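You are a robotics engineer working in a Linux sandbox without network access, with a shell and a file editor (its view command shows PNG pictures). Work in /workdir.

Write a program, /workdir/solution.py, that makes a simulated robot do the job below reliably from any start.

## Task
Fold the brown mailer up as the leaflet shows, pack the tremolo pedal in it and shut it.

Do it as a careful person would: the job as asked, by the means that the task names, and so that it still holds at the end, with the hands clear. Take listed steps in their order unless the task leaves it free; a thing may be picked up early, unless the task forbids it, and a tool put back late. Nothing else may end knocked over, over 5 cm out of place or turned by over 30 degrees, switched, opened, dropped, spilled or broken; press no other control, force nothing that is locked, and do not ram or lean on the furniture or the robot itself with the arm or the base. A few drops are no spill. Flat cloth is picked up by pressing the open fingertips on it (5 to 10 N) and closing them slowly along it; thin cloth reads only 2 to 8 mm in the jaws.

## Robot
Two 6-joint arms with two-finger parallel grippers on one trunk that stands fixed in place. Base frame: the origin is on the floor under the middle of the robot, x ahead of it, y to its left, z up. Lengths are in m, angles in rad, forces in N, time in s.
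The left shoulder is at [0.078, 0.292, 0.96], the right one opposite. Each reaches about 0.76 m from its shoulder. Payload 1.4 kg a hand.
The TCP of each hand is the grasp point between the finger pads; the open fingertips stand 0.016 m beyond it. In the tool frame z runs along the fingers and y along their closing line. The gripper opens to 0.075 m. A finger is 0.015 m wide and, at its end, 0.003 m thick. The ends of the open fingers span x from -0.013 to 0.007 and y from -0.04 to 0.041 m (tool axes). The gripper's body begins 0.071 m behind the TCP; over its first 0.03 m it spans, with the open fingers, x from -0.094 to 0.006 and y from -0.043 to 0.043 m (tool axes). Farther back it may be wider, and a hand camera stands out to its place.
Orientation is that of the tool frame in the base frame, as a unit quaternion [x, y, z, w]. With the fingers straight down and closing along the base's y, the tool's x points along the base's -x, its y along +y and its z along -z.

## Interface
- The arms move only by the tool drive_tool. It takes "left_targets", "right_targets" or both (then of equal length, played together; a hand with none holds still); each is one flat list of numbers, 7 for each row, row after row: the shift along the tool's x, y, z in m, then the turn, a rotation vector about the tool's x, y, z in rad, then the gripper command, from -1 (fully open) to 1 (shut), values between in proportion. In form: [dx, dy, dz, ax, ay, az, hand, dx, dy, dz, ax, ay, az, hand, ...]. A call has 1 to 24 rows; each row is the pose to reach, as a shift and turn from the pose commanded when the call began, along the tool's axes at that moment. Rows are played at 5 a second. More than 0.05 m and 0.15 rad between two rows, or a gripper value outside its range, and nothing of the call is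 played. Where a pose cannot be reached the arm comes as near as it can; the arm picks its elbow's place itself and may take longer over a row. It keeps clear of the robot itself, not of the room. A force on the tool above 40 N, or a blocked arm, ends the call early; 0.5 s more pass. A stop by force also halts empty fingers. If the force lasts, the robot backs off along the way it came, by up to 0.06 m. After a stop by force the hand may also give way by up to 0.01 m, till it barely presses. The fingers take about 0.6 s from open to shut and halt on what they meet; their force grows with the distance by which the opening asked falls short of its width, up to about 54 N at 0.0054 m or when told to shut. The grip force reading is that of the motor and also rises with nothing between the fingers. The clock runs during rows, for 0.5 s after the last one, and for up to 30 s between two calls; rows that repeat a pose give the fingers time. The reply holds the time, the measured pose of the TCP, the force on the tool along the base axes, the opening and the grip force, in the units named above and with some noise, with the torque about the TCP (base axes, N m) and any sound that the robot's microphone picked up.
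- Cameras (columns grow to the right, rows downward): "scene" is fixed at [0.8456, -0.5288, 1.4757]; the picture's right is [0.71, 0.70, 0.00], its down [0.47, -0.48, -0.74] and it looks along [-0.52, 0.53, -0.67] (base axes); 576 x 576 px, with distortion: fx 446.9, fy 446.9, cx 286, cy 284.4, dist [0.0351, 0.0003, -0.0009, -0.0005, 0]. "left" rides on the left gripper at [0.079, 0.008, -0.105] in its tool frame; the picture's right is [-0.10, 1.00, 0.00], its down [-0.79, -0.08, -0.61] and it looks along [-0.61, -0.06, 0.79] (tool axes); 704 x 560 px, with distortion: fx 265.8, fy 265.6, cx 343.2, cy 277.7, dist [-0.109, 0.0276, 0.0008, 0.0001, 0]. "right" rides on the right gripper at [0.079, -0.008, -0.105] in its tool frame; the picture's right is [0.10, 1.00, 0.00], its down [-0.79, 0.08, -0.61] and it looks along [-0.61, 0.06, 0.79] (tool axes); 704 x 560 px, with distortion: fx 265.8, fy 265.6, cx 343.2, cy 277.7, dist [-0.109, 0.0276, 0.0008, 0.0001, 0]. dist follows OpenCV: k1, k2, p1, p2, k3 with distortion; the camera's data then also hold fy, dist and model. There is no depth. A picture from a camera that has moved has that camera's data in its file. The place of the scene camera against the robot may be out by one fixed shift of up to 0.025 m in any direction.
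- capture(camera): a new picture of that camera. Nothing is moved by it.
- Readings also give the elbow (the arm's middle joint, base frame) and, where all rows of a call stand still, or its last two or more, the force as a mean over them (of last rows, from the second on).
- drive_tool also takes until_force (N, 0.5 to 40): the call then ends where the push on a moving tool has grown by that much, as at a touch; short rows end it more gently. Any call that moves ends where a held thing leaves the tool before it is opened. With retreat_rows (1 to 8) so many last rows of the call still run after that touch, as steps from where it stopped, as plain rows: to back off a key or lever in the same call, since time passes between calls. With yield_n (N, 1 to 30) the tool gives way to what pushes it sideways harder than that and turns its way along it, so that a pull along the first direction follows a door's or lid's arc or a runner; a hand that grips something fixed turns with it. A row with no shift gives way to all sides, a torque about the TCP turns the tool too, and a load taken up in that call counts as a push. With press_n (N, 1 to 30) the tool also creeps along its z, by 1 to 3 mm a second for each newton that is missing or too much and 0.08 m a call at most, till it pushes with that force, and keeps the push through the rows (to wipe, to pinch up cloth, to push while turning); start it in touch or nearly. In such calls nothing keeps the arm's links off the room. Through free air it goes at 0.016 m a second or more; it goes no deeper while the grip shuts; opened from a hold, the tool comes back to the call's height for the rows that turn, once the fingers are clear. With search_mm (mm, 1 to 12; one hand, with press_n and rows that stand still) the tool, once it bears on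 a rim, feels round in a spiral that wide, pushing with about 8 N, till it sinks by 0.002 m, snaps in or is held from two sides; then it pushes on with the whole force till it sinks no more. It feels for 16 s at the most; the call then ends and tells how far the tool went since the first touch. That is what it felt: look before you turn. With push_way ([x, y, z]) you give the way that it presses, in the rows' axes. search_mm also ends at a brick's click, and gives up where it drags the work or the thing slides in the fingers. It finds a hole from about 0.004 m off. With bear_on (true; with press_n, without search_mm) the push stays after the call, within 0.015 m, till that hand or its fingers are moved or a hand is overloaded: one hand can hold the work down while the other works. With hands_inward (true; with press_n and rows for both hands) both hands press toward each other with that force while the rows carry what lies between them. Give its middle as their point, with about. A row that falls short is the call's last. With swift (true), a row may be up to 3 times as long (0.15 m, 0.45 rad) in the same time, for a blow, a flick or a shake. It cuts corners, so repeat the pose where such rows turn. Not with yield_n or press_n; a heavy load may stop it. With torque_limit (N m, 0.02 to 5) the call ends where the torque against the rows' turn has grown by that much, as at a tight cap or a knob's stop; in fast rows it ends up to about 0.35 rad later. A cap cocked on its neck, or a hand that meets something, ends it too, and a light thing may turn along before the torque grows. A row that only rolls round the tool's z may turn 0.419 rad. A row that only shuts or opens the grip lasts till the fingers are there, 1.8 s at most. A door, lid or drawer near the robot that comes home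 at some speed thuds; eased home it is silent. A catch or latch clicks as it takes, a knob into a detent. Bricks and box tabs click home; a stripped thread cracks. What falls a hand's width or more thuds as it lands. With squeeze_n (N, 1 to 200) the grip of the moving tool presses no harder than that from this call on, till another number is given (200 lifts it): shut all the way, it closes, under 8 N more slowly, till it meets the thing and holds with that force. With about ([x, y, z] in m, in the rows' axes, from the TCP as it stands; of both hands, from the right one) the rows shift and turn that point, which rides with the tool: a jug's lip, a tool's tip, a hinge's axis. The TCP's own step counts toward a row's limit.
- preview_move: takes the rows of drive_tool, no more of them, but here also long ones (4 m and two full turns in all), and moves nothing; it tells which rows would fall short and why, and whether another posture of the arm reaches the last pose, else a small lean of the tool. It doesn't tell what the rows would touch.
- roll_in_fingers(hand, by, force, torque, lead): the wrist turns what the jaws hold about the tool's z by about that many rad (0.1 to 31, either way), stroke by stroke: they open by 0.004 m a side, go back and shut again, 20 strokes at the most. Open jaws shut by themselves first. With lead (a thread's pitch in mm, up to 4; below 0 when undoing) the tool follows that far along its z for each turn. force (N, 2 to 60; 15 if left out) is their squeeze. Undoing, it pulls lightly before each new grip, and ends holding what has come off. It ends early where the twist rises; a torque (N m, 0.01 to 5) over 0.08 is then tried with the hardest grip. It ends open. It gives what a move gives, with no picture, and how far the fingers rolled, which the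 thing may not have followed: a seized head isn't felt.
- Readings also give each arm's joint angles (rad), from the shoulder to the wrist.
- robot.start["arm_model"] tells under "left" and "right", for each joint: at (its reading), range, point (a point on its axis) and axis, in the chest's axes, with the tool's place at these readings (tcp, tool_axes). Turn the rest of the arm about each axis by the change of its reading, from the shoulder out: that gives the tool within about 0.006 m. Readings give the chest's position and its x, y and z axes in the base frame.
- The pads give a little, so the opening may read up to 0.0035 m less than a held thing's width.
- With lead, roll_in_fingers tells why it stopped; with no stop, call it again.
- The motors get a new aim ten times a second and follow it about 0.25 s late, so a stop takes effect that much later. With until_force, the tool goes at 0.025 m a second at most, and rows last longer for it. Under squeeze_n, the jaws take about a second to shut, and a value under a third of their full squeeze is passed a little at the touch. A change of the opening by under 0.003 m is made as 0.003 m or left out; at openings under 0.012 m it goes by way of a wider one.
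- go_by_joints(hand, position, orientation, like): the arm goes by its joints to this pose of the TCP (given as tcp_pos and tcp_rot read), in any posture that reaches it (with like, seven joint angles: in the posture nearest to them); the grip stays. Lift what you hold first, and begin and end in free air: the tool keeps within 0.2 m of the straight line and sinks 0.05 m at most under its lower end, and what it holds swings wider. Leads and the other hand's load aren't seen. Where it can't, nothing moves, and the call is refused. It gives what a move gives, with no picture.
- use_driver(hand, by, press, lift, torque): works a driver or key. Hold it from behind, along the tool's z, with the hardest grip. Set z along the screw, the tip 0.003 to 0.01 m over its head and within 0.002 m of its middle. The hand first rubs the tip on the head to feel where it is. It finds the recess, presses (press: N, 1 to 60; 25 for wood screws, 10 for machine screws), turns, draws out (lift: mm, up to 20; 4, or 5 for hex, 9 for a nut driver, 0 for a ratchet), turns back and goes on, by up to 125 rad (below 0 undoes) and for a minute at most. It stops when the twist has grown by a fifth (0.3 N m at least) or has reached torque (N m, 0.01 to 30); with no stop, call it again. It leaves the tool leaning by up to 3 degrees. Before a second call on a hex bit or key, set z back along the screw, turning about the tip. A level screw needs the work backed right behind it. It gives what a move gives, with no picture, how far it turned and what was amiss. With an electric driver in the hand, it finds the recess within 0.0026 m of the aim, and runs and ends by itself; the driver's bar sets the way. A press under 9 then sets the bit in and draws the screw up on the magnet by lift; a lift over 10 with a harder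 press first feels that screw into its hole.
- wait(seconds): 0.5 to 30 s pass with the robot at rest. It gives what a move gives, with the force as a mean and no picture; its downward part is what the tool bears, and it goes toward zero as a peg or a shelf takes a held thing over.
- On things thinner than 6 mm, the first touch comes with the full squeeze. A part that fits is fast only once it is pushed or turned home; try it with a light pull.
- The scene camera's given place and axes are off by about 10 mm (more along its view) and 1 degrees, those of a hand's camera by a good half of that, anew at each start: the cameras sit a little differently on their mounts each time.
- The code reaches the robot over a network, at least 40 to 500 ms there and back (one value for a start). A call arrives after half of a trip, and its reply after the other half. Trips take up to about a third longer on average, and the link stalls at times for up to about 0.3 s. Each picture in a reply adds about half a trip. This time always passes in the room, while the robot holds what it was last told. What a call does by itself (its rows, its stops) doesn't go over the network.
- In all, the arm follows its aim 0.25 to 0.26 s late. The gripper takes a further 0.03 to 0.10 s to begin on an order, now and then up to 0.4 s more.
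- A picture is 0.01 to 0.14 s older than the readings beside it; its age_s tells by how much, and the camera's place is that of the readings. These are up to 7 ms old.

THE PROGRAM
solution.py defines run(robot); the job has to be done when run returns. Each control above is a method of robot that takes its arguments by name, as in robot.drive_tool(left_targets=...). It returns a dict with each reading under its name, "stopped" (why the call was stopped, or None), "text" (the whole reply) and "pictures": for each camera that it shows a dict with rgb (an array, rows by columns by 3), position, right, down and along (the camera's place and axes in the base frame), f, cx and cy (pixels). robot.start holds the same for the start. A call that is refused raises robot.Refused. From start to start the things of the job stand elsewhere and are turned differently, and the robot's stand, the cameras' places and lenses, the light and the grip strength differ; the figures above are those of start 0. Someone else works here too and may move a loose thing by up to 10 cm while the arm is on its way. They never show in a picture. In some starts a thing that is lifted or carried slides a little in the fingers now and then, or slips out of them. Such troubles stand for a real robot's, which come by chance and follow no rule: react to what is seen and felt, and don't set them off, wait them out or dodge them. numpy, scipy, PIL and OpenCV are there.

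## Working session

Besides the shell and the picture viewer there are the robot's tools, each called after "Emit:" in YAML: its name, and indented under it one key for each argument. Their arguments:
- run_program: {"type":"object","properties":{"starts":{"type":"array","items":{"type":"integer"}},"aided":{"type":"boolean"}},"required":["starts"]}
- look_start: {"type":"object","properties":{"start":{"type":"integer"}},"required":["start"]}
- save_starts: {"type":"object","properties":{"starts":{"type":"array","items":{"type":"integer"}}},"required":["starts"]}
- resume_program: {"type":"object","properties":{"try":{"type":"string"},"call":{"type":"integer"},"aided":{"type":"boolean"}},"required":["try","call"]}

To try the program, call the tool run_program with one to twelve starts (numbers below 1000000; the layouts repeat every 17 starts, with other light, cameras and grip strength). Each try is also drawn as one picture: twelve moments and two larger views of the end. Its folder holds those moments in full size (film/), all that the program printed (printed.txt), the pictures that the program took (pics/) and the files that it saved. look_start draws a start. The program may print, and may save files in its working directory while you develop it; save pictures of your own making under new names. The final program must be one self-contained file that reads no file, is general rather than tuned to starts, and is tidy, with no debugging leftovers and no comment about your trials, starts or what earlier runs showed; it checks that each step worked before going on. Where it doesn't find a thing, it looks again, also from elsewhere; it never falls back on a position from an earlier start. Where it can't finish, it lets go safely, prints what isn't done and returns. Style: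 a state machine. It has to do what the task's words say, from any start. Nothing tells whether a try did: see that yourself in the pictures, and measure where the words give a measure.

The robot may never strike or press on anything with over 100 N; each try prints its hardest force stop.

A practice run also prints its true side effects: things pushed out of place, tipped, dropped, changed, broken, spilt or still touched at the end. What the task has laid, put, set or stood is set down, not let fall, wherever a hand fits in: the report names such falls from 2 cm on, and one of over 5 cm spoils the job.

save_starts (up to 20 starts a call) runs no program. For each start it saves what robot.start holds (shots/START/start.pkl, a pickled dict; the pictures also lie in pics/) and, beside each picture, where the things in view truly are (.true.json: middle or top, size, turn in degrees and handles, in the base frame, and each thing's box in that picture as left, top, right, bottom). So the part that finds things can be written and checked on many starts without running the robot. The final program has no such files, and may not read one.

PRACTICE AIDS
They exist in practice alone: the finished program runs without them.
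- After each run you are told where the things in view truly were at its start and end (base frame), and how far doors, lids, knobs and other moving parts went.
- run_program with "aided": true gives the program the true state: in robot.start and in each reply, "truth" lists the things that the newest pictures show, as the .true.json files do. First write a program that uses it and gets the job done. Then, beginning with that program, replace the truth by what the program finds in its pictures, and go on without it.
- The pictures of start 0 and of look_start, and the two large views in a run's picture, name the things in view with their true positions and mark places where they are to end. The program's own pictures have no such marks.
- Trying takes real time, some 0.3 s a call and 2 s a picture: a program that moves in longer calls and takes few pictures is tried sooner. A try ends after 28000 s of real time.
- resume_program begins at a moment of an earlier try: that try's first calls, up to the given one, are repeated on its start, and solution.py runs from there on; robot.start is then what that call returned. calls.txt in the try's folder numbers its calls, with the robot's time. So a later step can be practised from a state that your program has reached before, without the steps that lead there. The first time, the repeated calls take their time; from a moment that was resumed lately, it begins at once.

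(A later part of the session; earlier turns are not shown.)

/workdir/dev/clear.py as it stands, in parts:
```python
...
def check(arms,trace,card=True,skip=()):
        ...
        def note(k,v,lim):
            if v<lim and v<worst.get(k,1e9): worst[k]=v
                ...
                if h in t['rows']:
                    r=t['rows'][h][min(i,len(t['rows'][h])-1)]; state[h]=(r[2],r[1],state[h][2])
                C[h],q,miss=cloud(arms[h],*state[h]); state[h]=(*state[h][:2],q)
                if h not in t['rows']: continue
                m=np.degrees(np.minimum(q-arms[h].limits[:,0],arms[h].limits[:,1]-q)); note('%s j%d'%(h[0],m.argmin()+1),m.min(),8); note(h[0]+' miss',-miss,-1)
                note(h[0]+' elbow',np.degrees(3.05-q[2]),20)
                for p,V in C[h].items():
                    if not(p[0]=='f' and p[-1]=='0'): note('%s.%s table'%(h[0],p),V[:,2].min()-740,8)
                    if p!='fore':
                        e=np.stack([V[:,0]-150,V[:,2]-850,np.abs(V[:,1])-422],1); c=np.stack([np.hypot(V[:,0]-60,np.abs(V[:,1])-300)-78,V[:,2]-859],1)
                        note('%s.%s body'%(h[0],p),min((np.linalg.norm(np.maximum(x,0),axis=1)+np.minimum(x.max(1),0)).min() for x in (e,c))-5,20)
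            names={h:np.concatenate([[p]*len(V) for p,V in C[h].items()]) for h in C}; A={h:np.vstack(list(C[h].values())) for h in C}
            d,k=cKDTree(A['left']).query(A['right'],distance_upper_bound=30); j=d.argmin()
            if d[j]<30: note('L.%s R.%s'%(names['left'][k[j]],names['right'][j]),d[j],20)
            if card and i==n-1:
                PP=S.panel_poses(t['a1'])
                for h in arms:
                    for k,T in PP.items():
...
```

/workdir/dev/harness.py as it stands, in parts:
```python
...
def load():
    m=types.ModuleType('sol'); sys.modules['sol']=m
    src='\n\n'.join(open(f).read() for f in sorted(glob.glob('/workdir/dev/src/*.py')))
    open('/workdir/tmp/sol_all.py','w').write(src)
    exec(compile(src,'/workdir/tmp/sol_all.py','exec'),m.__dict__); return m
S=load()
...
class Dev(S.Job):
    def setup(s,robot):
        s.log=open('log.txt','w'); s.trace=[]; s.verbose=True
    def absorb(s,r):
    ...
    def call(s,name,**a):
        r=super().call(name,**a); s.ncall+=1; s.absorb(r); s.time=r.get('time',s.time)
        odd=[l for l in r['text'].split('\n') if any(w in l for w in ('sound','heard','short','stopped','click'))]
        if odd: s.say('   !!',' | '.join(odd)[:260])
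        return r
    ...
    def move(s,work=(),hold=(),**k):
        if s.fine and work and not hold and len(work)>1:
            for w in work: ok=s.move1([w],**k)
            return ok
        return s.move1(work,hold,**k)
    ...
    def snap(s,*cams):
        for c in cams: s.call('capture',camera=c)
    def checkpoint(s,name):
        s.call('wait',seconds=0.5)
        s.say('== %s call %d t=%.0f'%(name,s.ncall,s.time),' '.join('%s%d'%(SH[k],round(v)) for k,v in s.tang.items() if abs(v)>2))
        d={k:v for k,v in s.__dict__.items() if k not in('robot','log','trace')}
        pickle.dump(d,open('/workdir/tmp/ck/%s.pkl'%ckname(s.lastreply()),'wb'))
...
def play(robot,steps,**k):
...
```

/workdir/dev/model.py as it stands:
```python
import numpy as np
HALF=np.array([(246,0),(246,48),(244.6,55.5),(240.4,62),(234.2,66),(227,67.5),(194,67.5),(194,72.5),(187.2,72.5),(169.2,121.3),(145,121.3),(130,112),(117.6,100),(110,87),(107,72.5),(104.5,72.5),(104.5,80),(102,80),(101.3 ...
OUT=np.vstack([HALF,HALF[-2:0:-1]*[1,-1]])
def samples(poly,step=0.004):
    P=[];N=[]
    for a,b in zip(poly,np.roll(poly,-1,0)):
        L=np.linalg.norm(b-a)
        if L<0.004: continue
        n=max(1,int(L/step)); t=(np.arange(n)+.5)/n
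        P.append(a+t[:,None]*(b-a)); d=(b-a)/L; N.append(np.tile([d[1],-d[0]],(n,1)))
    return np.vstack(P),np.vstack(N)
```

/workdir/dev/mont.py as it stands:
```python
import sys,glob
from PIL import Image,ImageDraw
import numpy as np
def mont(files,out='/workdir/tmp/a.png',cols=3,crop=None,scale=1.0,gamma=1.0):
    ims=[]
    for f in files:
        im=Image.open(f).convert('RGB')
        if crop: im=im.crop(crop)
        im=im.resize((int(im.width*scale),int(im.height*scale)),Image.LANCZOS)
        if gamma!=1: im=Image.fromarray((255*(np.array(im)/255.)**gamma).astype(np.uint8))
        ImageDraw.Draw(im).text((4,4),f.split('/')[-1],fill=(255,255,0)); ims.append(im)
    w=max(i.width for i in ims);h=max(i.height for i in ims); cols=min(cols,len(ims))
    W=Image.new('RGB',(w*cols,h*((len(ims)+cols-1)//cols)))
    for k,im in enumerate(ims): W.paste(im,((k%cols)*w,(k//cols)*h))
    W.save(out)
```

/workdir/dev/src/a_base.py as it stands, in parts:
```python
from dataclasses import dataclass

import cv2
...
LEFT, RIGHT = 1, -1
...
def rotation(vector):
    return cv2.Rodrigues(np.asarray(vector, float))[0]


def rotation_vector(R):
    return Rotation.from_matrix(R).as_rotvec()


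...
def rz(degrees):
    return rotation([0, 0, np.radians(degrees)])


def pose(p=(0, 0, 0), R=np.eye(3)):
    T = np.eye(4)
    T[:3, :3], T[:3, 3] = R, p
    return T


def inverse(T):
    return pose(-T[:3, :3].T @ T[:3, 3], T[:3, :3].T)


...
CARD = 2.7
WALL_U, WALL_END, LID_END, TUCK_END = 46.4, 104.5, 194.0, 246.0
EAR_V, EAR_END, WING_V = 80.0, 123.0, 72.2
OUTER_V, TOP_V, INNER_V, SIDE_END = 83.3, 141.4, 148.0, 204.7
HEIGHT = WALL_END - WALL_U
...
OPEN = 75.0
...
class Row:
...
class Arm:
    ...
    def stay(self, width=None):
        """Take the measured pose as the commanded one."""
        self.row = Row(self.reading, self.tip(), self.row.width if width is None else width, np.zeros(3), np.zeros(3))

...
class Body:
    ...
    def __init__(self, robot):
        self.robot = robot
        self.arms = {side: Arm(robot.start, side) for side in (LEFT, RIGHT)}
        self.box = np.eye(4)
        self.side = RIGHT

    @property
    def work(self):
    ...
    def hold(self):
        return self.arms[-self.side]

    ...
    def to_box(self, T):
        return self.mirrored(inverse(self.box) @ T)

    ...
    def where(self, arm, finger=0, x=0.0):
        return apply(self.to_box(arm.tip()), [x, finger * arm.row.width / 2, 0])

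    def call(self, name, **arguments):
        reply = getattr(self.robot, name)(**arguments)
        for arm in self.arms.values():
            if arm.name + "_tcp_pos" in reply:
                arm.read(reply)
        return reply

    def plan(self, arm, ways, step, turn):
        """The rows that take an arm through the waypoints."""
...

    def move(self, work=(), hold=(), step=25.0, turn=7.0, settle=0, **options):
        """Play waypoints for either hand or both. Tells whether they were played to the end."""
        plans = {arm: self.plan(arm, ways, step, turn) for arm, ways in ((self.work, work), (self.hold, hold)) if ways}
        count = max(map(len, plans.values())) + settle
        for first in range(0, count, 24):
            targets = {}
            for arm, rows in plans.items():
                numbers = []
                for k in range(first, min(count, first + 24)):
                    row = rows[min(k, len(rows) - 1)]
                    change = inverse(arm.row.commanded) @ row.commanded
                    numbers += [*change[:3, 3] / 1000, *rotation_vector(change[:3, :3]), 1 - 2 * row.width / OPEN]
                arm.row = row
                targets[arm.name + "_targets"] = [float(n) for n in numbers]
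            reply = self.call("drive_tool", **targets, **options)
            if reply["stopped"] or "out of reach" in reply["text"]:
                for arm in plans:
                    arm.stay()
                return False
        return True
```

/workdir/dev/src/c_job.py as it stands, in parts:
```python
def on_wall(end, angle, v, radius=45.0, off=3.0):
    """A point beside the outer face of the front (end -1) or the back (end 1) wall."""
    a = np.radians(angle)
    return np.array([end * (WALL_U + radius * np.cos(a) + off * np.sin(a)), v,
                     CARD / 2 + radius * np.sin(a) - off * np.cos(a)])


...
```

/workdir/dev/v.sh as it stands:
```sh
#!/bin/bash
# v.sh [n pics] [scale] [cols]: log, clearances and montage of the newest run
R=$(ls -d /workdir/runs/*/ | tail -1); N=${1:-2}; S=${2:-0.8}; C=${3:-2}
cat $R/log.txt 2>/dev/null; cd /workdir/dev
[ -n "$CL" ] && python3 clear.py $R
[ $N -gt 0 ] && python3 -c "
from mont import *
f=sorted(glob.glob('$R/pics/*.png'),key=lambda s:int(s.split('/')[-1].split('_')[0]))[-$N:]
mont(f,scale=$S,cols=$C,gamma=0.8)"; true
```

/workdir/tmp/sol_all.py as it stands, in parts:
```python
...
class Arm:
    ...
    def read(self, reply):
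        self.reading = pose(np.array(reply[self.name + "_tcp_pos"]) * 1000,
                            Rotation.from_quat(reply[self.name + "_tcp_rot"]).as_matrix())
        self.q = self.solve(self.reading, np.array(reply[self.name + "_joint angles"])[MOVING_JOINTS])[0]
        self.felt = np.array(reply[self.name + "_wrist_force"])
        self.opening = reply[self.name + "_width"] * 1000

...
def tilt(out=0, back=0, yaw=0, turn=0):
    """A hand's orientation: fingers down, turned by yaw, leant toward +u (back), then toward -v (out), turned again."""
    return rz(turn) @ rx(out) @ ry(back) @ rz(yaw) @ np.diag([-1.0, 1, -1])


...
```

View /workdir/tmp/a.png

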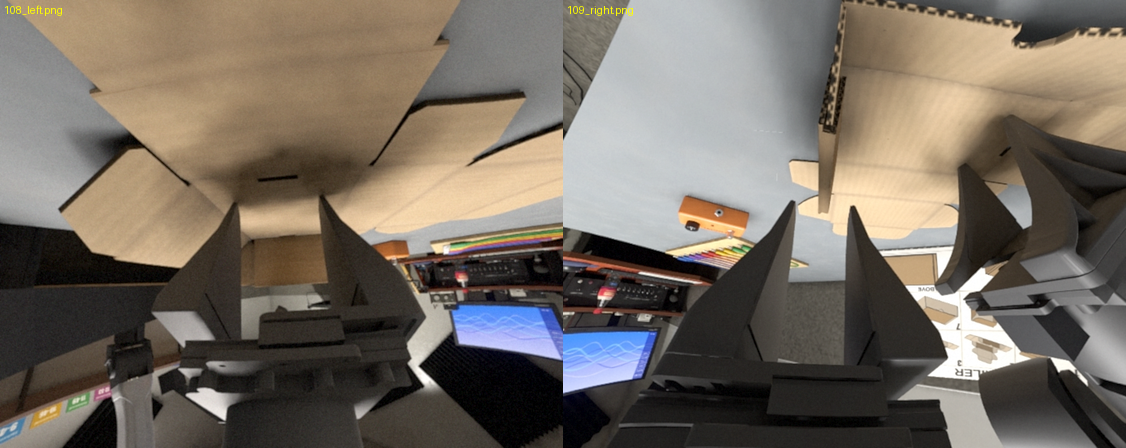

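```bash
cd /workdir; python3 - <<'E'
p='dev/harness.py'; s=open(p).read()
s=s.replace("""        if odd: s.say""","""        print(s.ncall,r['text'],file=s.texts)
        if odd: s.say""")
s=s.replace("s.log=open('log.txt','w');","s.log=open('log.txt','w'); s.texts=open('texts.txt','w');").replace("('robot','log','trace')","('robot','log','trace','texts')")
open(p,'w').write(s)
E
cat > solution.py <<'E'
import sys; sys.path.insert(0,'/workdir/dev')
from harness import *
Way=S.Way; tilt=S.tilt; on_wall=S.on_wall
def fine(j): j.fine=1
def coarse(j): j.fine=0
def pic(j): j.snap('scene')
def pic2(j): j.snap('left','right')
def exp(j):
    j.move([Way([0,-82,80],tilt(10,0,90),0),Way([0,-82,62]),Way(force=[0,0,-5]),Way(force=[0,0,-10]),Way(force=[0,0,-15]),Way([0,-82,80],force=[0,0,0])],step=10)
    j.checkpoint('pressed')
    R=tilt(58,-5)
    def under(angle, force=None, off=3):
        return Way(on_wall(-1, angle, -68, 45, off), force=force)
    j.move([Way([-90,-140,80],R),Way([-90,-120,15]),Way([-90,-68,15]),under(45),under(60),under(70),under(80),under(90),under(95),under(60,off=8),Way([-90,-140,40])],step=8)
    j.checkpoint('pushed')
def run(robot):
    play(robot,[fine,exp,pic,pic2])
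E
```

```text
(no output)
```

Emit:
resume_program:
  try: "033_start15"
  call: 83
  aided: true

```text
start 15: the program ran to its end; ended at 163 s after 22 calls; force stops 0; side effects: pedal box is still touched; picture: runs/034_start15/film.png
truly, at the start (base frame, m): brown mailer middle [0.38, 0.055, 0.741], turned -80.0 degrees; tremolo pedal middle [0.605, -0.161, 0.756], turned 73.0 degrees; brown mailer inside top [0.384, 0.055, 0.743], turned -80.0 degrees; brown mailer left front ear middle [0.29, 0.141, 0.741], turned to -0.0 degrees (shut 90.0, open 0.0); brown mailer left outer wall middle [0.361, 0.166, 0.741], turned to -0.0 degrees (shut 90.0, open 0.0); brown mailer front wall middle [0.306, 0.042, 0.741], turned to 0.0 degrees (shut 90.0, open 0.0); brown mailer right front ear middle [0.324, -0.056, 0.741], turned to -0.0 degrees (shut 90.0, open 0.0); brown mailer left wall top middle [0.355, 0.198, 0.741], turned to -0.0 degrees (shut 90.0, open 0.0); brown mailer right inner wall middle [0.41, -0.119, 0.741], turned to -0.0 degrees (shut 90.0, open 0.0); brown mailer right wall top middle [0.404, -0.088, 0.741], turned to -0.0 degrees (shut 90.0, open 0.0); brown mailer right outer wall middle [0.399, -0.056, 0.741], turned to -0.0 degrees (shut 90.0, open 0.0); brown mailer left inner wall middle [0.35, 0.229, 0.741], turned to -0.0 degrees (shut 90.0, open 0.0); brown mailer left back ear middle [0.436, 0.166, 0.741], turned to 0.0 degrees (shut 90.0, open 0.0); brown mailer back wall middle [0.454, 0.068, 0.741], turned to -0.0 degrees (shut 90.0, open 0.0); brown mailer right back ear middle [0.469, -0.031, 0.741], turned to 0.0 degrees (shut 90.0, open 0.0); brown mailer left lid wing middle [0.511, 0.172, 0.741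], turned to 0.0 degrees (shut 90.0, open 0.0)
truly, at the end (base frame, m): brown mailer middle [0.389, 0.057, 0.741], turned -76.0 degrees; tremolo pedal middle [0.605, -0.161, 0.756], turned 73.0 degrees; brown mailer inside top [0.393, 0.058, 0.743], turned -76.0 degrees; brown mailer left outer wall middle [0.362, 0.166, 0.742], turned to 0.7 degrees (shut 90.0, open 0.0); brown mailer left front ear middle [0.301, 0.138, 0.76], turned to 1.2 degrees (shut 90.0, open 0.0); brown mailer front wall middle [0.324, 0.04, 0.761], turned to 42.5 degrees (shut 90.0, open 0.0); brown mailer right front ear middle [0.358, -0.035, 0.775], turned to 87.0 degrees (shut 90.0, open 0.0); brown mailer left back ear middle [0.437, 0.172, 0.742], turned to 1.4 degrees (shut 90.0, open 0.0); brown mailer left wall top middle [0.354, 0.197, 0.742], turned to 1.3 degrees (shut 90.0, open 0.0); brown mailer back wall middle [0.463, 0.075, 0.742], turned to 0.0 degrees (shut 90.0, open 0.0); brown mailer left inner wall middle [0.346, 0.228, 0.743], turned to -0.0 degrees (shut 90.0, open 0.0); brown mailer right outer wall middle [0.41, -0.025, 0.771], turned to 87.2 degrees (shut 90.0, open 0.0); brown mailer right wall top middle [0.41, -0.023, 0.8], turned to 83.5 degrees (shut 90.0, open 0.0); brown mailer right inner wall middle [0.408, -0.018, 0.772], turned to 95.7 degrees (shut 90.0, open 0.0); brown mailer left lid wing middle [0.511, 0.183, 0.742], turned to 1.4 degrees (shut 90.0, open 0.0); brown mailer lid middle [0.534, 0.093, 0.742], turned to -0.0 degrees (shut 90.0, open 0.0)
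truly, parts that move: brown mailer left front ear turns from 90 (shut) to 0 (open) degrees: -0 at the start, -0 to 1.5 on the way, 1.2 at the end; brown mailer left outer wall turns from 90 (shut) to 0 (open) degrees: -0 at the start, -0 to 4.2 on the way, 0.7 at the end; brown mailer front wall turns from 90 (shut) to 0 (open) degrees: 0 at the start, 0 to 47 on the way, 42.5 at the end; brown mailer right front ear turns from 90 (shut) to 0 (open) degrees: -0 at the start, -0 to 89.9 on the way, 87 at the end; brown mailer left wall top turns from 90 (shut) to 0 (open) degrees: -0 at the start, -0 to 2 on the way, 1.3 at the end; brown mailer right inner wall turns from 90 (shut) to 0 (open) degrees: -0 at the start, -0 to 101.6 on the way, 95.7 at the end; brown mailer right wall top turns from 90 (shut) to 0 (open) degrees: -0 at the start, -0 to 107.2 on the way, 83.5 at the end; brown mailer right outer wall turns from 90 (shut) to 0 (open) degrees: -0 at the start, -0 to 90.3 on the way, 87.2 at the end
```

```bash
cd /workdir; dev/v.sh 3 0.6 3; head -c 900 runs/034*/texts.txt
```

```text
84 exp: R[1,-82,80] F[-1,-1,0] w0 box[2,-1,0,0,0] rt80
85 exp: R[0,-83,63] F[0,0,0] w0 box[2,-1,0,0,0] 
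86 exp: R[-2,-83,59] F[1,-1,2] w0 box[2,-1,0,0,0] ri98
   !! heard: click
87 exp: R[-2,-83,58] F[1,1,8] w0 box[2,-1,0,0,0] ri96 rt83
88 exp: R[-2,-84,57] F[2,0,14] w0 box[2,-1,0,0,0] 
89 exp: R[0,-82,78] F[-1,0,0] w0 box[2,-1,0,0,0] 
== pressed call 90 t=144 F42 rfe87 ri96 rt83 ro87
91 exp: R[-91,-141,78] F[1,-1,0] w0 box[2,-1,0,0,0] 
92 exp: R[-91,-119,17] F[-1,-1,1] w0 box[2,-1,0,0,0] 
93 exp: R[-92,-69,15] F[0,-2,1] w0 box[2,-1,0,0,0] 
94 exp: R[-88,-70,25] F[-2,-2,-3] w0 box[3,-2,1,3,5] lo3 lbe3
95 exp: R[-82,-72,30] F[-2,-3,-4] w0 box[7,-2,3,4,7] lo4 lbe4 lw3
96 exp: R[-76,-73,32] F[-3,-3,-5] w0 box[11,-3,4,5,8] lt1
97 exp: R[-67,-75,34] F[-4,-5,-5] w0 box[17,-2,6,6,10] 
98 exp: R[-60,-76,35] F[-4,-4,-4] w0 box[21,-1,8,6,11] lt2
99 exp: R[-55,-76,35] F[-4,-5,-4] w0 box[23,0,9,6,10] 
100 exp: R[-76,-72,28] F[0,-2,-2] w0 box[11,0,5,4,6] 
101 exp: R[-91,-140,38] F[0,0,-1] w0 box[9,0,4,0,0] lo1 lbe1 lw1
== pushed call 102 t=163 F42 rfe87 ri96 rt84 ro87
84 time: 136.9
left_tcp_pos: [0.3691, 0.1021, 0.7608]
left_tcp_rot: [0.622, 0.717, -0.192, 0.25]
left_wrist_force: [0.5, 0.9, 4.3]
left_moment: [-0.03, 0.03, -0.03]
left_width: 0.0541
left_grasp_force: 0.0
left_joint angles: [0.431, 0.496, 0.0, 2.258, -0.028, 1.066, -0.89]
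left_elbow: [0.192, 0.239, 1.1921]
right_tcp_pos: [0.3901, -0.0289, 0.8397]
right_tcp_rot: [0.736, -0.67, -0.069, -0.067]
right_wrist_force: [-1.2, -1.6, 0.5]
right_moment: [-0.02, -0.01, 0.01]
right_width: 0.0
right_grasp_force: 39.8
right_joint angles: [0.71, 0.677, 0.0, 1.459, 0.888, 1.417, -0.946]
right_elbow: [0.201, -0.1789, 1.1661]
right joints allow a turn about the tool's z of: [3.142, -1.047]
chest position: [-0.0001, 0.0, 0.96]
chest axes: [[1.0, 0.0, 0.0001], [0.0, 1.0, 0.0], [-0.0001, 0.0, 1.0]]
85 time: 137.9
left_tcp_pos: [0.3691, 0.1021, 0.7608]
left_tcp_rot: [0.622, 0.717, -0.192, 0.25]
left_wrist_forc
```

```bash
cd /workdir; python3 - <<'E'
p='dev/src/a_base.py'; s=open(p).read()
i=s.index("    def move(self, work=()")
s=s[:i]+'''    def move(self, work=(), hold=(), step=25.0, turn=7.0, settle=0):
        """Play waypoints for either hand or both. Tells whether they were played to the end."""
        plans = {arm: self.plan(arm, ways, step, turn) if ways else [arm.row]
                 for arm, ways in ((self.work, work), (self.hold, hold))}
        steps = [{arm: rows[min(k, len(rows) - 1)] for arm, rows in plans.items()}
                 for k in range(max(map(len, plans.values())) + settle)]
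        while steps:
            targets, done = self.targets(steps)
            reply = self.call("drive_tool", **{arm.name + "_targets": numbers(arm, rows) for arm, rows in targets.items()})
            self.clicked |= "click" in reply["text"]
            if reply["stopped"] and "left the tool" in reply["text"]:
                steps = steps[done[int(re.search(r"in row (\\d+)", reply["text"])[1]) - 1] - 1:]
                for arm in plans:
                    arm.commanded = arm.reading
            elif reply["stopped"] or "out of reach" in reply["text"]:
                for arm in plans:
                    arm.stay()
                return False
            else:
                for arm in plans:
                    arm.row = steps[done[-1] - 1][arm]
                    arm.commanded = arm.row.commanded
                steps = steps[done[-1]:]
        return True

    def targets(self, steps):
        """As many of the steps as fit into one call, cut into short enough rows; and the step that each row is of."""
        last = {arm: arm.commanded for arm in steps[0]}
        rows, done = {arm: [] for arm in last}, []
        for number, step in enumerate(steps, 1):
            changes = {arm: inverse(last[arm]) @ row.commanded for arm, row in step.items()}
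            count = 1 + int(max(max(np.linalg.norm(T[:3, 3]) / 45, np.linalg.norm(rotation_vector(T[:3, :3])) / 0.14)
                                for T in changes.values()))
            if len(done) + count > 24:
                break
            for arm, T in changes.items():
                rows[arm] += [(last[arm] @ pose(t * T[:3, 3], rotation(t * rotation_vector(T[:3, :3]))), step[arm].width)
                              for t in np.arange(1, count + 1) / count]
                last[arm] = step[arm].commanded
            done += [number] * count
        return {arm: rows[arm] for arm in rows if any(step[arm] is not arm.row for step in steps)
                or arm.commanded is not arm.row.commanded}, done


def numbers(arm, rows):
    """Poses and openings in the form that drive_tool takes."""
    changes = [(inverse(arm.commanded) @ T, width) for T, width in rows]
    return [float(n) for T, width in changes
            for n in (*T[:3, 3] / 1000, *rotation_vector(T[:3, :3]), 1 - 2 * width / OPEN)]
'''
s=s.replace("from dataclasses import dataclass\n","import re\nfrom dataclasses import dataclass\n")
s=s.replace("""        self.row = Row(self.reading,""","""        self.commanded = self.reading
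        self.row = Row(self.reading,""")
s=s.replace("        self.side = RIGHT\n","        self.side = RIGHT\n        self.clicked = False\n")
open(p,'w').write(s)
E
cat > dev/src/c_job.py <<'E'
def on_wall(end, angle, v, radius=45.0, off=3.0):
    """A point beside the outer face of the front (end -1) or the back (end 1) wall."""
    a = np.radians(angle)
    return np.array([end * (WALL_U + radius * np.cos(a) + off * np.sin(a)), v,
                     CARD / 2 + radius * np.sin(a) - off * np.cos(a)])


def square_to_wall(end, angle, push, along=0.0):
    """A force that folds that wall, with a part toward its crease."""
    a = np.radians(angle)
    return [-end * (push * np.sin(a) + along * np.cos(a)), 0, push * np.cos(a) - along * np.sin(a)]


class Job(Body):
    def __init__(self, robot):
        super().__init__(robot)
        self.angles = {}

    def ready(self):
        self.move(work=[Way([0, -170, 90], tilt(10), 60)], hold=[Way([0, 90, 90], tilt(-18, -20), OPEN)])

    def press(self, u, v, R, width, force=20):
        self.move(hold=[Way([u, v + 30, 90], R, width), Way([u, v + 12, 35]), Way([u, v, CARD + 3]),
                        Way(force=[0, 0, -force])], step=15)

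    def let_go(self, height=90):
        u, v, _ = self.to_box(self.hold.row.goal)[:3, 3]
        self.move(hold=[Way(force=[0, 0, 0]), Way([u, v + 12, 35]), Way([u, v + 30, height])])

    def get_under(self, place, direction=0, flipped=False, lean=10, flat=48, push=5):
        """Lift a flat flap by friction on its edge, and roll the fingertip's other corner under it."""
        sign = -1 if flipped else 1
        frame = rz(direction) @ np.diag([sign, 1, 1])

        def corner(inward, z, R=None, force=None):
            return Way(np.r_[place, 0] + frame @ [0, inward, z], R if R is None else frame @ R @ np.diag([1, sign, 1]),
                       OPEN, force and frame @ force, finger=-sign, x=-6)

        self.move([corner(-6, 30, tilt(lean, 2, turn=14)), corner(-6, 6)])
        self.move([corner(-6, -6)], step=5, settle=1)
        table = self.where(self.work, -sign, -6)[2] + 0.6
        z = table + 14
        self.move([corner(0, table, force=[0, 2, -3.5]), *[corner(0, table, force=[0, push, -3.5])] * 3,
                   corner(0.5, z, force=[0, push, 0.5]), corner(1, z, tilt(lean + 5, -28, turn=14)),
                   corner(1, z, tilt(30, -28), [0, push - 2, 0.5]), corner(1, z, tilt(flat, -25, turn=-3))],
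                  step=4, turn=6)
        return table

    def raise_back(self):
        self.press(-22, 60, tilt(-56, 0, 0, 40), 0, 25)
        table = self.get_under([137.5, -116.6], -32, lean=22)

        def under(angle, push=2.5, R=None, width=None):
            return Way(on_wall(1, angle, -58, 88, 4), R, width, square_to_wall(1, angle, push), finger=-1)

        self.move([Way([140, -100, table + 8], tilt(52, -15, turn=-20), force=[0, 1, 0], finger=-1),
                   Way([135, -58, table + 6], tilt(58, -5), force=[0, 1.5, 1], finger=-1)], step=8)
        self.move([under(15), under(30), under(45), under(60), under(75), under(90), under(105), under(120), under(135)], step=10)
        self.call("wait", seconds=8)
        self.move([under(115, 1), under(95, 0), under(70, 0), Way([90, -160, 90], finger=-1), Way([0, -170, 110], tilt(10))])
        self.let_go()

    def raise_front(self):
        self.press(18, 45, tilt(-36, -8, -90), 0)
        self.get_under([-WALL_END, -45], -90, True, flat=42, push=6.5)

        def under(angle, radius, along=0, R=None, width=None):
            return Way(on_wall(-1, angle, -45, radius, 2), R, width, square_to_wall(-1, angle, 4, along), finger=1, x=0)

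        self.move([under(25, 54, 4), under(38, 52, 4), under(50, 48, 3), under(65, 46, 1), under(80, 46), under(100, 46), under(120, 46), under(135, 46)], step=6)
        self.call("wait", seconds=8)
        self.move([Way(on_wall(-1, angle, -45, 46, 4), force=[0, 0, 0], finger=1) for angle in (110, 90, 65)] + [Way([-80, -60, 100], finger=1)])
        self.let_go()

    def brace(self):
        """Press the base down with open fingers, which also keep the front and back walls from folding too far."""
        self.press(0, 45, tilt(-36, 0, -90), 54)

    def fold_front_ear(self):
        R = tilt(35, 0, 90)

        def round_crease(angle, z=24, radius=30):
            return Way([-47.4 + radius * np.sin(np.radians(angle)), -EAR_V - radius * np.cos(np.radians(angle)), z])

        self.move([Way([-90, -150, 70], R, 0), Way([-90, -108, 24]), *map(round_crease, (-45, -20, 5, 30, 55, 80, 108))], step=8)
        self.move([round_crease(70), round_crease(30, 30, 50), Way([-20, -150, 60])])

    def raise_side(self):
        table = self.get_under([-12, -SIDE_END])

        def on_inner(outer, inner):
            """Where the fingers pinch the inner wall, given the slopes of both walls."""
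            a, b = np.radians([outer, inner])
            reach = OUTER_V + HEIGHT * np.cos(a) + 38 * np.cos(b)
            return [-12, -reach, CARD / 2 + HEIGHT * np.sin(a) + 38 * np.sin(b)]

        self.move([Way([-12, 16 - SIDE_END, table + 9], force=[0, 1, 0], finger=-1, x=-6)], step=4)
        self.move([Way(on_inner(3, 25), tilt(60, -25), force=[0, 0, 0], finger=-1), Way(width=0, finger=-1), Way(), Way(), Way()], step=8)
        self.move([Way(on_inner(2, 30), tilt(60, -25), force=[0, 7, 0])], step=8)
        self.move([Way(on_inner(2, inner), tilt(90 - inner, -28)) for inner in (45, 65, 85)], step=8)
        self.move([Way(on_inner(2, inner), tilt(90 - inner, -28), force=[0, -9, 0]) for inner in (88, 105, 125)], step=8)
        self.move([Way(on_inner(outer, 112), tilt(-22, -28), force=[0, 0, 0]) for outer in (15, 35, 55, 78)], step=8)
        self.move([Way(on_inner(42, 98), tilt(-8, -28)), Way(width=30), Way(np.array(on_inner(42, 98)) + [0, -3, 45]), Way([-12, -175, 115], tilt(15, -28))])

    def roll_side(self):
        def outer(v, z, lean, width):
            return Way([-2, v, z], tilt(lean, -28), width, finger=-1)

        def inner(v, z, lean, width):
            return Way([-2, v, z], tilt(lean, -28), width, finger=1)

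        self.move([outer(-190, 30, 55, 66), outer(-135, 20, 55, 66), outer(-105, 32, 55, 66), outer(-87, 36, 55, 66)], step=15)
        self.move([inner(-47, 80, 46, 60), inner(-40, 61, 28, 52),
                   inner(-40, 45, 12, 47), inner(-45, 28, 2, 40), inner(-54, 17, 0, 31), inner(-64, 14, 0, 21), inner(-70, 14, 0, 15), inner(-75, 14, 0, 10), Way(), Way()], step=8)
        self.move([Way(width=30), Way([-10, -80, 90])])

    def seat_tab(self):
        self.move([Way([0, -82, 80], tilt(10, 0, 90), 0), Way([0, -82, 62]), Way(force=[0, 0, -14]), Way(), Way([0, -82, 80], force=[0, 0, 0])], step=10)
E
cat > solution.py <<'E'
import sys; sys.path.insert(0,'/workdir/dev')
from harness import *
Way=S.Way; tilt=S.tilt; on_wall=S.on_wall
def fine(j): j.fine=1
def coarse(j): j.fine=0
def pic(j): j.snap('scene')
def pic2(j): j.snap('left','right')
def run(robot):
    play(robot,['ready',fine,'raise_back',pic,'raise_front',pic])
E
cd dev; python3 clear.py
```

```text
3 press l elbow 8; l j4 5
4 get_under r j3 -6; r miss -14
5 get_under r j3 -6; r miss -11
6 get_under r j3 -6; r miss -11
7 get_under r j3 -6; r miss -14
8 get_under r j3 -6; r miss -14
9 get_under r j3 -6; r miss -14
10 get_under r j3 -6; r miss -14
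11 get_under r j3 -6; r miss -16
12 get_under r j3 -63
13 get_under r j3 -66
14 get_under r j3 -82; r.fore table 1
15 raise_back r j3 -79; r.fore table 4
16 raise_back r j3 -60
17 raise_back r j3 -20
18 raise_back r j3 -26
19 raise_back r j3 -33
20 raise_back r j3 -42
21 raise_back r j3 -51
22 raise_back r j3 -60
23 raise_back r j3 -68
24 raise_back r j3 -76
25 raise_back r j3 -82
27 raise_back r j3 -78
28 raise_back r j3 -68
29 raise_back r j3 -56
30 raise_back r j3 -47
31 raise_back r j3 -54
32 let_go l j4 5; l elbow 8
36 press l elbow 10
37 get_under r j3 -71; L.plate R.plate 1; L.f-11 R.f-11 0
38 get_under r j3 -72; L.f-11 R.plate 1
39 get_under r j3 -72; L.f-11 R.plate 1
40 get_under r j3 -72; L.f-11 R.plate 0
41 get_under r j3 -71; L.f-11 R.plate 1
42 get_under r j3 -71; L.f-11 R.plate 1
43 get_under r j3 -71; L.f-11 R.plate 1
44 get_under r j3 -71; L.f-11 R.plate 0; L.f-11 R.f-11 0
45 get_under r j3 -106; L.f-11 R.f-11 0; L.plate R.plate 1; L.plate R.f-11 12; r.fore table 8
46 get_under r j3 -116; r.fore table -10
47 get_under r j3 -123; r.fore table -30; r.plate body 20
48 raise_fron r j3 -123; r.fore table -26
49 raise_fron r j3 -121; r.fore table -14
50 raise_fron r j3 -119; r.fore table -6
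51 raise_fron r j3 -117; r.fore table -2
52 raise_fron r j3 -115; r.fore table 3
53 raise_fron r j3 -113; r.fore table 7
54 raise_fron r j3 -110; r.fore table 6
55 raise_fron r j3 -107; r.fore table 2
57 raise_fron r j3 -110; r.fore table 5
58 raise_fron r j3 -113; r.fore table 8
59 raise_fron r j3 -116; r.fore table 1
60 raise_fron r j3 -117
```

```bash
cd /workdir/dev; cat top.py; python3 top.py; cat geo.py; python3 -c "
import pickle,numpy as np
s=pickle.load(open('/workdir/shots/0/start.pkl','rb')); print(s.keys()); print(s['arm_model']['right'])"
```

```text
from util import *
from model import OUT
ims=[]
for i in range(17):
    s,d=load_start(i); p=s['pictures']['scene']; Tc=cam_T(p); res=0.003
    x=np.arange(0.95,0.1,-res); y=np.arange(0.6,-0.4,-res); X,Y=np.meshgrid(x,y,indexing='ij')
    px=proj(p,Tc,np.stack([X,Y,X*0+0.74],-1)).astype(np.float32)
    im=cv2.remap(p['rgb'],px[...,0],px[...,1],cv2.INTER_LINEAR).copy()
    f=lambda P:np.stack([(0.6-P[:,1])/res,(0.95-P[:,0])/res],1).astype(np.int32)
    T=true_frame(d); P=OUT@T[:2,:2].T+T[:2,3]; cv2.polylines(im,[f(P)],True,(255,0,0))
    a=np.radians(10); P=OUT@np.array([[np.cos(a),np.sin(a)],[-np.sin(a),np.cos(a)]])+[0.38,0.07]; cv2.polylines(im,[f(P)],True,(0,255,255))
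    cv2.putText(im,'%d u=%d'%(i,(d['brown mailer']['yaw']+90+180)%360-180),(5,15),0,0.5,(255,255,0)); ims.append(im)
    print(i,d['brown mailer']['centre'][:2],round((d['brown mailer']['yaw']+90+180)%360-180),d['tremolo pedal']['centre'][:2],d['tremolo pedal']['yaw'])
ims+= [ims[0]*0]*3
Image.fromarray(np.vstack([np.hstack(ims[k:k+5]) for k in range(0,20,5)])).save('../tmp/a.png')
0 [0.336, 0.086] 15 [0.665, -0.064] 35.0
1 [0.377, 0.016] 35 [0.612, -0.065] 121.0
2 [0.364, 0.123] -32 [0.457, -0.13] 81.0
3 [0.25, 0.147] 57 [0.524, -0.054] -23.0
4 [0.359, -0.012] 50 [0.608, -0.187] 25.0
5 [0.411, 0.191] -24 [0.455, -0.17] 24.0
6 [0.429, 0.17] 23 [0.464, -0.172] 69.0
7 [0.315, 0.035] 34 [0.574, -0.06] -6.0
8 [0.331, 0.025] 28 [0.61, -0.123] 150.0
9 [0.331, 0.143] 50 [0.581, -0.036] -118.0
10 [0.306, 0.101] 74 [0.53, -0.048] 173.0
11 [0.332, 0.119] 32 [0.581, -0.078] -48.0
12 [0.301, 0.073] 81 [0.565, -0.128] 162.0
13 [0.337, 0.14] 28 [0.589, -0.044] -123.0
14 [0.355, 0.024] 58 [0.632, -0.157] 57.0
15 [0.38, 0.055] 10 [0.605, -0.161] 73.0
16 [0.276, 0.076] 62 [0.587, -0.072] -152.0
"offline collision model (mm)"
from util import *
from lib0 import Kin,inv,pose,joints,read_pose
from scipy.spatial import ConvexHull
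def th(z): return np.interp(-z,[-16,0,10,30,55],[2.5,5,7,14,23])
def cyl(a,b,r,n=10):
    a,b=np.array(a,float),np.array(b,float); d=(b-a)/np.linalg.norm(b-a); e=np.cross(d,[.3,.5,.8]); e/=np.linalg.norm(e); f=np.cross(d,e)
    t=np.arange(n)*2*np.pi/n; c=r*(np.cos(t)[:,None]*e+np.sin(t)[:,None]*f); return np.vstack([a+c,b+c])
def hand(w):
    "convex pieces in the tool frame"
    P={}
    for s in (1,-1):
        for k,poly in enumerate(([(6.5,16),(-5,16),(-20,0),(-40,-20),(10,-20)],[(-40,-20),(10,-20),(15,-55),(-90,-55),(-90,-46),(-60,-36)])):
            P['f%d%d'%(s,k)]=np.array([(x,s*(w/2+t*th(z)),z) for x,z in poly for t in (0,1)])
    y=max(43,w/2+25); P['plate']=np.array([(x,b*y,z) for x in (-94,6) for b in (1,-1) for z in (-55,-85)])
    P['cyl']=cyl((-44,0,-85),(-44,0,-150),30); P['stalk']=cyl((-15,0,-135),(80,0,-118),9); P['cam']=cyl((79,0,-105),(95,0,-126),20)
    return P
def arm(k,q,w):
    T,Pj,A=k.fk(q,True); Pj=Pj*1000
    P={n:v@T[:3,:3].T+T[:3,3]*1000 for n,v in hand(w).items()}
    z=T[:3,2]; c6=T[:3,3]*1000+T[:3,:3]@[-44,0,0]
    c5=Pj[4]+A[4]*((c6-Pj[4])@A[4]); c4=Pj[3]+A[3]*((c5-Pj[3])@A[3]); d=(c5-c4)/np.linalg.norm(c5-c4)
    P['m6']=cyl(c6-z*150,c5-z*5,32); P['m5']=cyl(c5-A[4]*20,c5-A[4]*88,30)
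    P['m4']=cyl(c4-A[3]*40,c4+A[3]*40,32); c3=Pj[2]+A[2]*((c4-Pj[2])@A[2]); P['fore']=cyl(c4,c3,33)
    return P,(c3,c4,c5,c6)
if __name__=='__main__':
    ims=[]
    for i,h in ((15,'right'),(1,'left'),(2,'right')):
        s,_=load_start(i); k=Kin(s['arm_model'][h]); q=joints(s,h); P,C=arm(k,q,75); p=s['pictures']['scene']
        T,Pj,A=k.fk(q,True)
        if i==15: print(np.round((Pj-T[:3,3])@T[:3,:3]*1000),np.round(A@T[:3,:3],2),k.rng,np.round((np.array(C)-T[:3,3]*1000)@T[:3,:3]))
        im=cv2.resize((255*(p['rgb']/255.)**0.6).astype(np.uint8),None,fx=1.2,fy=1.2)
        for n,v in P.items():
            x=proj(p,cam_T(p),v/1000)*1.2; cv2.polylines(im,[cv2.convexHull(x.astype(np.int32))],True,(255,0,0))
        ims.append(im)
    Image.fromarray(np.hstack(ims)).save('../tmp/a.png')
dict_keys(['stopped', 'text', 'time', 'left_tcp_pos', 'left_tcp_rot', 'left_wrist_force', 'left_moment', 'left_width', 'left_grasp_force', 'left_joint angles', 'left_elbow', 'right_tcp_pos', 'right_tcp_rot', 'right_wrist_force', 'right_moment', 'right_width', 'right_grasp_force', 'right_joint angles', 'right_elbow', 'chest position', 'chest axes', 'pictures', 'arm_model'])
{'at': [-0.47944, 0.09215, 0.0, 1.60588, 1.43972, 1.57882, -0.47525], 'range': [[-2.58309, 3.01942], [-1.53589, 2.05949], [0.0, 0.0], [0.03491, 3.05433], [-1.53589, 1.53589], [0.03491, 3.10669], [-2.05949, 2.05949]], 'point': [[0.06, -0.3, -0.0409], [0.0778, -0.3092, 0.0], [0.0778, -0.3092, 0.0], [0.0993, -0.3204, 0.2629], [0.3217, -0.436, 0.2913], [0.357, -0.4544, 0.2174], [0.3219, -0.4365, 0.182]], 'axis': [[0.0, 0.0, 1.0], [0.4613, 0.8872, 0.0], [0.0, 0.0, 0.0], [0.4613, 0.8872, 0.0], [0.4613, 0.8872, 0.0], [-0.8872, 0.4613, -0.0037], [-0.0004, -0.0088, -1.0]], 'slides': [False, False, False, False, False, False,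 False], 'tcp': [0.2779, -0.4375, 0.051], 'tool_axes': [[-1.0, 0.0042, 0.0003], [0.0042, 1.0, -0.0088], [-0.0004, -0.0088, -1.0]]}
```

View /workdir/tmp/a.png

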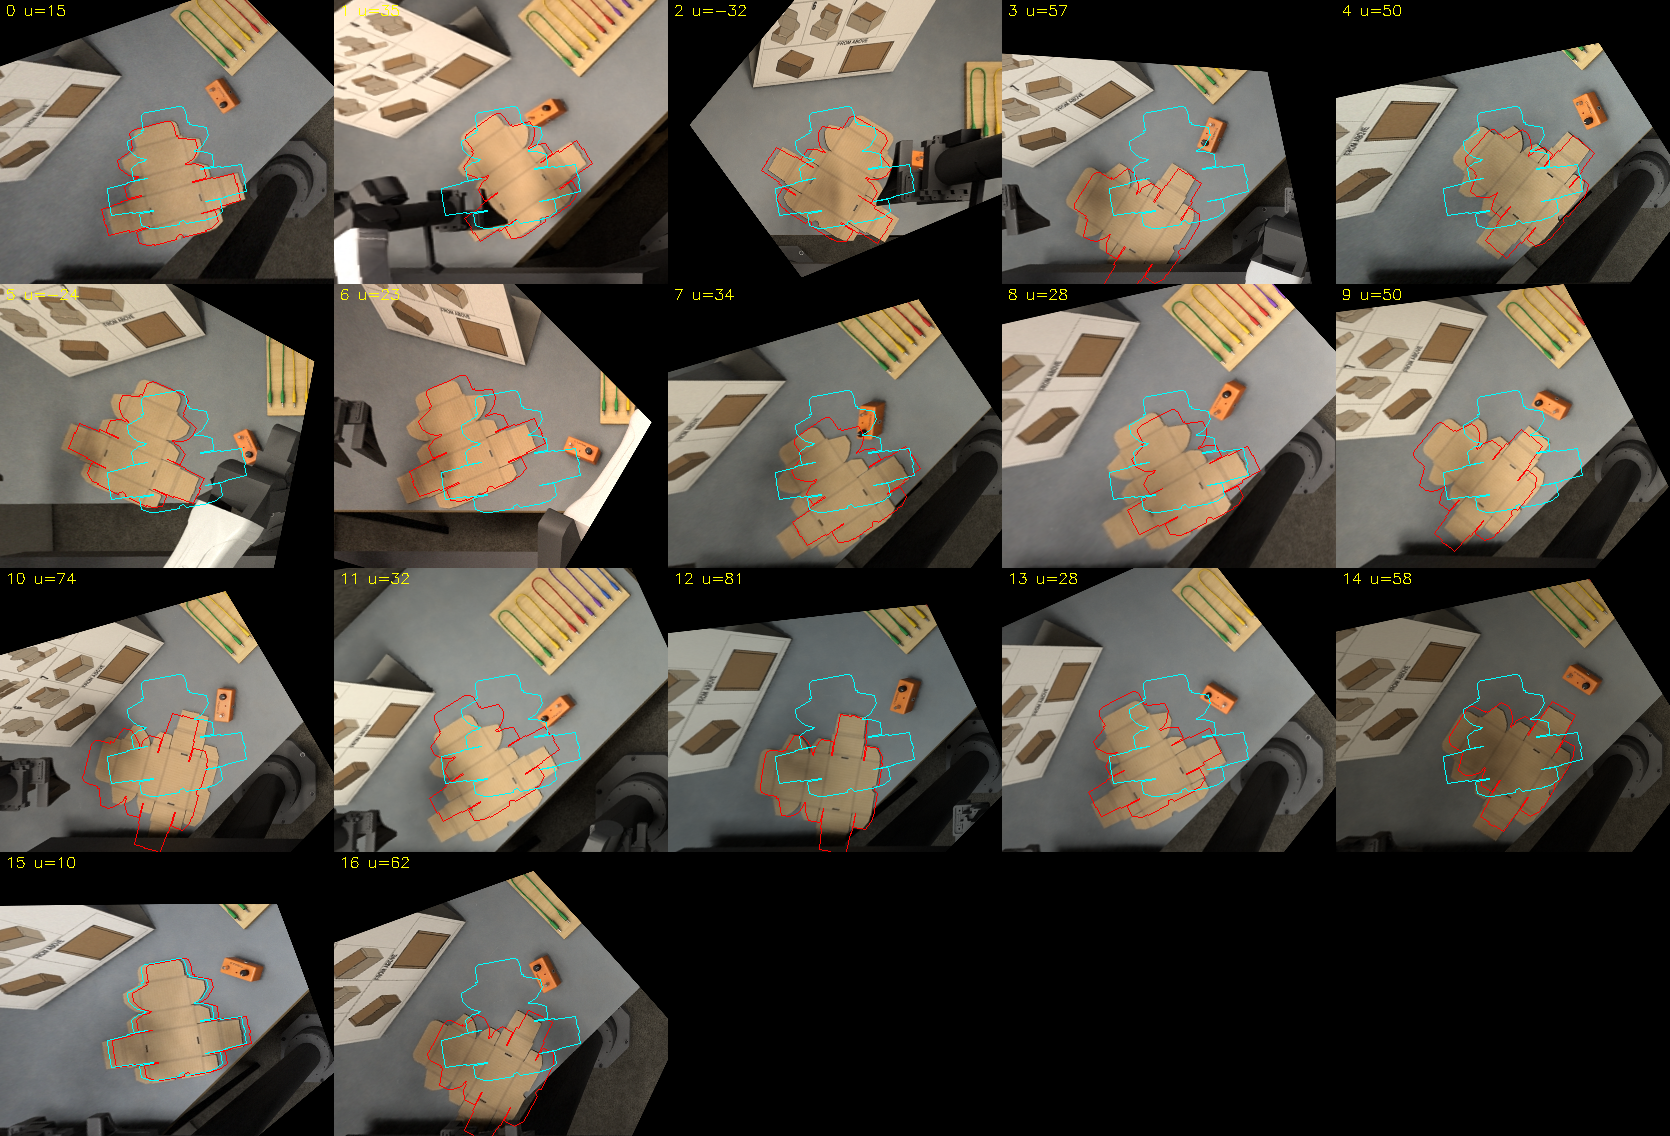

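```bash
cd /workdir; python3 - <<'E'
p='dev/clear.py'; s=open(p).read()
s=s.replace("""                    if p!='fore':
""","""                    note('%s.%s leaflet'%(h[0],p),((790+0.8*(V[:,2]-740)-V[:,0]-V[:,1])/1.62).min(),15)
                    if p!='fore':
""")
open(p,'w').write(s)
p='dev/src/c_job.py'; s=open(p).read()
s=s.replace("""        self.move(work=[Way([0, -170, 90], tilt(10), 60)], hold=[Way([0, 90, 90], tilt(-18, -20), OPEN)])
""","""        self.move(work=[Way([0, -170, 110], tilt(10), 60)], hold=[Way([0, 170, 110], tilt(-10), 60)])
""")
s=s.replace("""        self.press(-22, 60,""","""        self.side = LEFT
        self.press(-22, 60,""")
s=s.replace("-32, lean=22)","-32, lean=12)")
s=s.replace("tilt(52, -15, turn=-20)","tilt(52, -25, turn=-15)").replace("Way([135, -58, table + 6], tilt(58, -5)","Way([135, -58, table + 6], tilt(56, -22)")
s=s.replace("""        self.let_go()

    def raise_front(self):
""","""        self.let_go()

    def raise_front(self):
        self.side = RIGHT
        self.ready()
""")
open(p,'w').write(s)
E
cd dev; python3 clear.py
```

```text
6 get_under l.f11 leaflet 11; l.plate leaflet 9
7 get_under l.f11 leaflet 5; l.plate leaflet 3
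8 get_under l.f11 leaflet 5; l.plate leaflet 3
9 get_under l.f11 leaflet 5; l.plate leaflet 4
10 get_under l.f11 leaflet 5; l.plate leaflet 4
11 get_under l.f11 leaflet 5; l.plate leaflet 4
12 get_under l.f11 leaflet 7; l.plate leaflet 5
39 get_under L.plate R.plate 1; L.f-11 R.f-11 0
40 get_under L.f-11 R.plate 1
41 get_under L.f-11 R.plate 1
42 get_under L.f-11 R.plate 0
43 get_under L.f-11 R.plate 1
44 get_under L.f-11 R.plate 1
45 get_under L.f-11 R.plate 1
46 get_under L.f-11 R.plate 0; L.f-11 R.f-11 0
47 get_under L.f-11 R.f-11 0; L.plate R.plate 1; L.plate R.f-11 12
49 get_under r.plate body 20
```

```bash
cd /workdir; python3 - <<'E'
p='dev/src/c_job.py'; s=open(p).read()
s=s.replace("                       OPEN, force and","                       40, force and").replace("lean=10, flat=48","lean=14, flat=48").replace("-32, lean=12)","-32, lean=16)")
s=s.replace("[-WALL_END, -45]","[-WALL_END, -52]").replace("angle, -45,","angle, -52,").replace("self.press(18, 45, tilt(-36, -8, -90), 0)","self.press(18, 48, tilt(-36, -4, -90), 0)")
open(p,'w').write(s)
E
cd dev; python3 clear.py
```

```text
6 get_under l.f11 leaflet 9; l.plate leaflet 7
7 get_under l.f11 leaflet 3; l.plate leaflet 1
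8 get_under l.f11 leaflet 3; l.plate leaflet 1
9 get_under l.f11 leaflet 3; l.plate leaflet 1
10 get_under l.f11 leaflet 3; l.plate leaflet 1
11 get_under l.f11 leaflet 3; l.plate leaflet 1
12 get_under l.f11 leaflet 5; l.plate leaflet 3
39 get_under L.plate R.plate 2
40 get_under L.plate R.plate 17
41 get_under L.plate R.plate 18
42 get_under L.plate R.plate 13
43 get_under L.plate R.plate 13
44 get_under L.plate R.plate 13
45 get_under L.plate R.plate 13
46 get_under L.plate R.plate 10
47 get_under L.plate R.plate 14
```

```bash
cd /workdir; python3 - <<'E'
p='dev/src/c_job.py'; s=open(p).read()
s=s.replace("""        self.get_under([-WALL_END, -52]""","""        self.move([Way([-90, -150, 90], tilt(0, -14, 90))])
        self.get_under([-WALL_END, -52]""")
open(p,'w').write(s)
E
```

```text
(no output)
```

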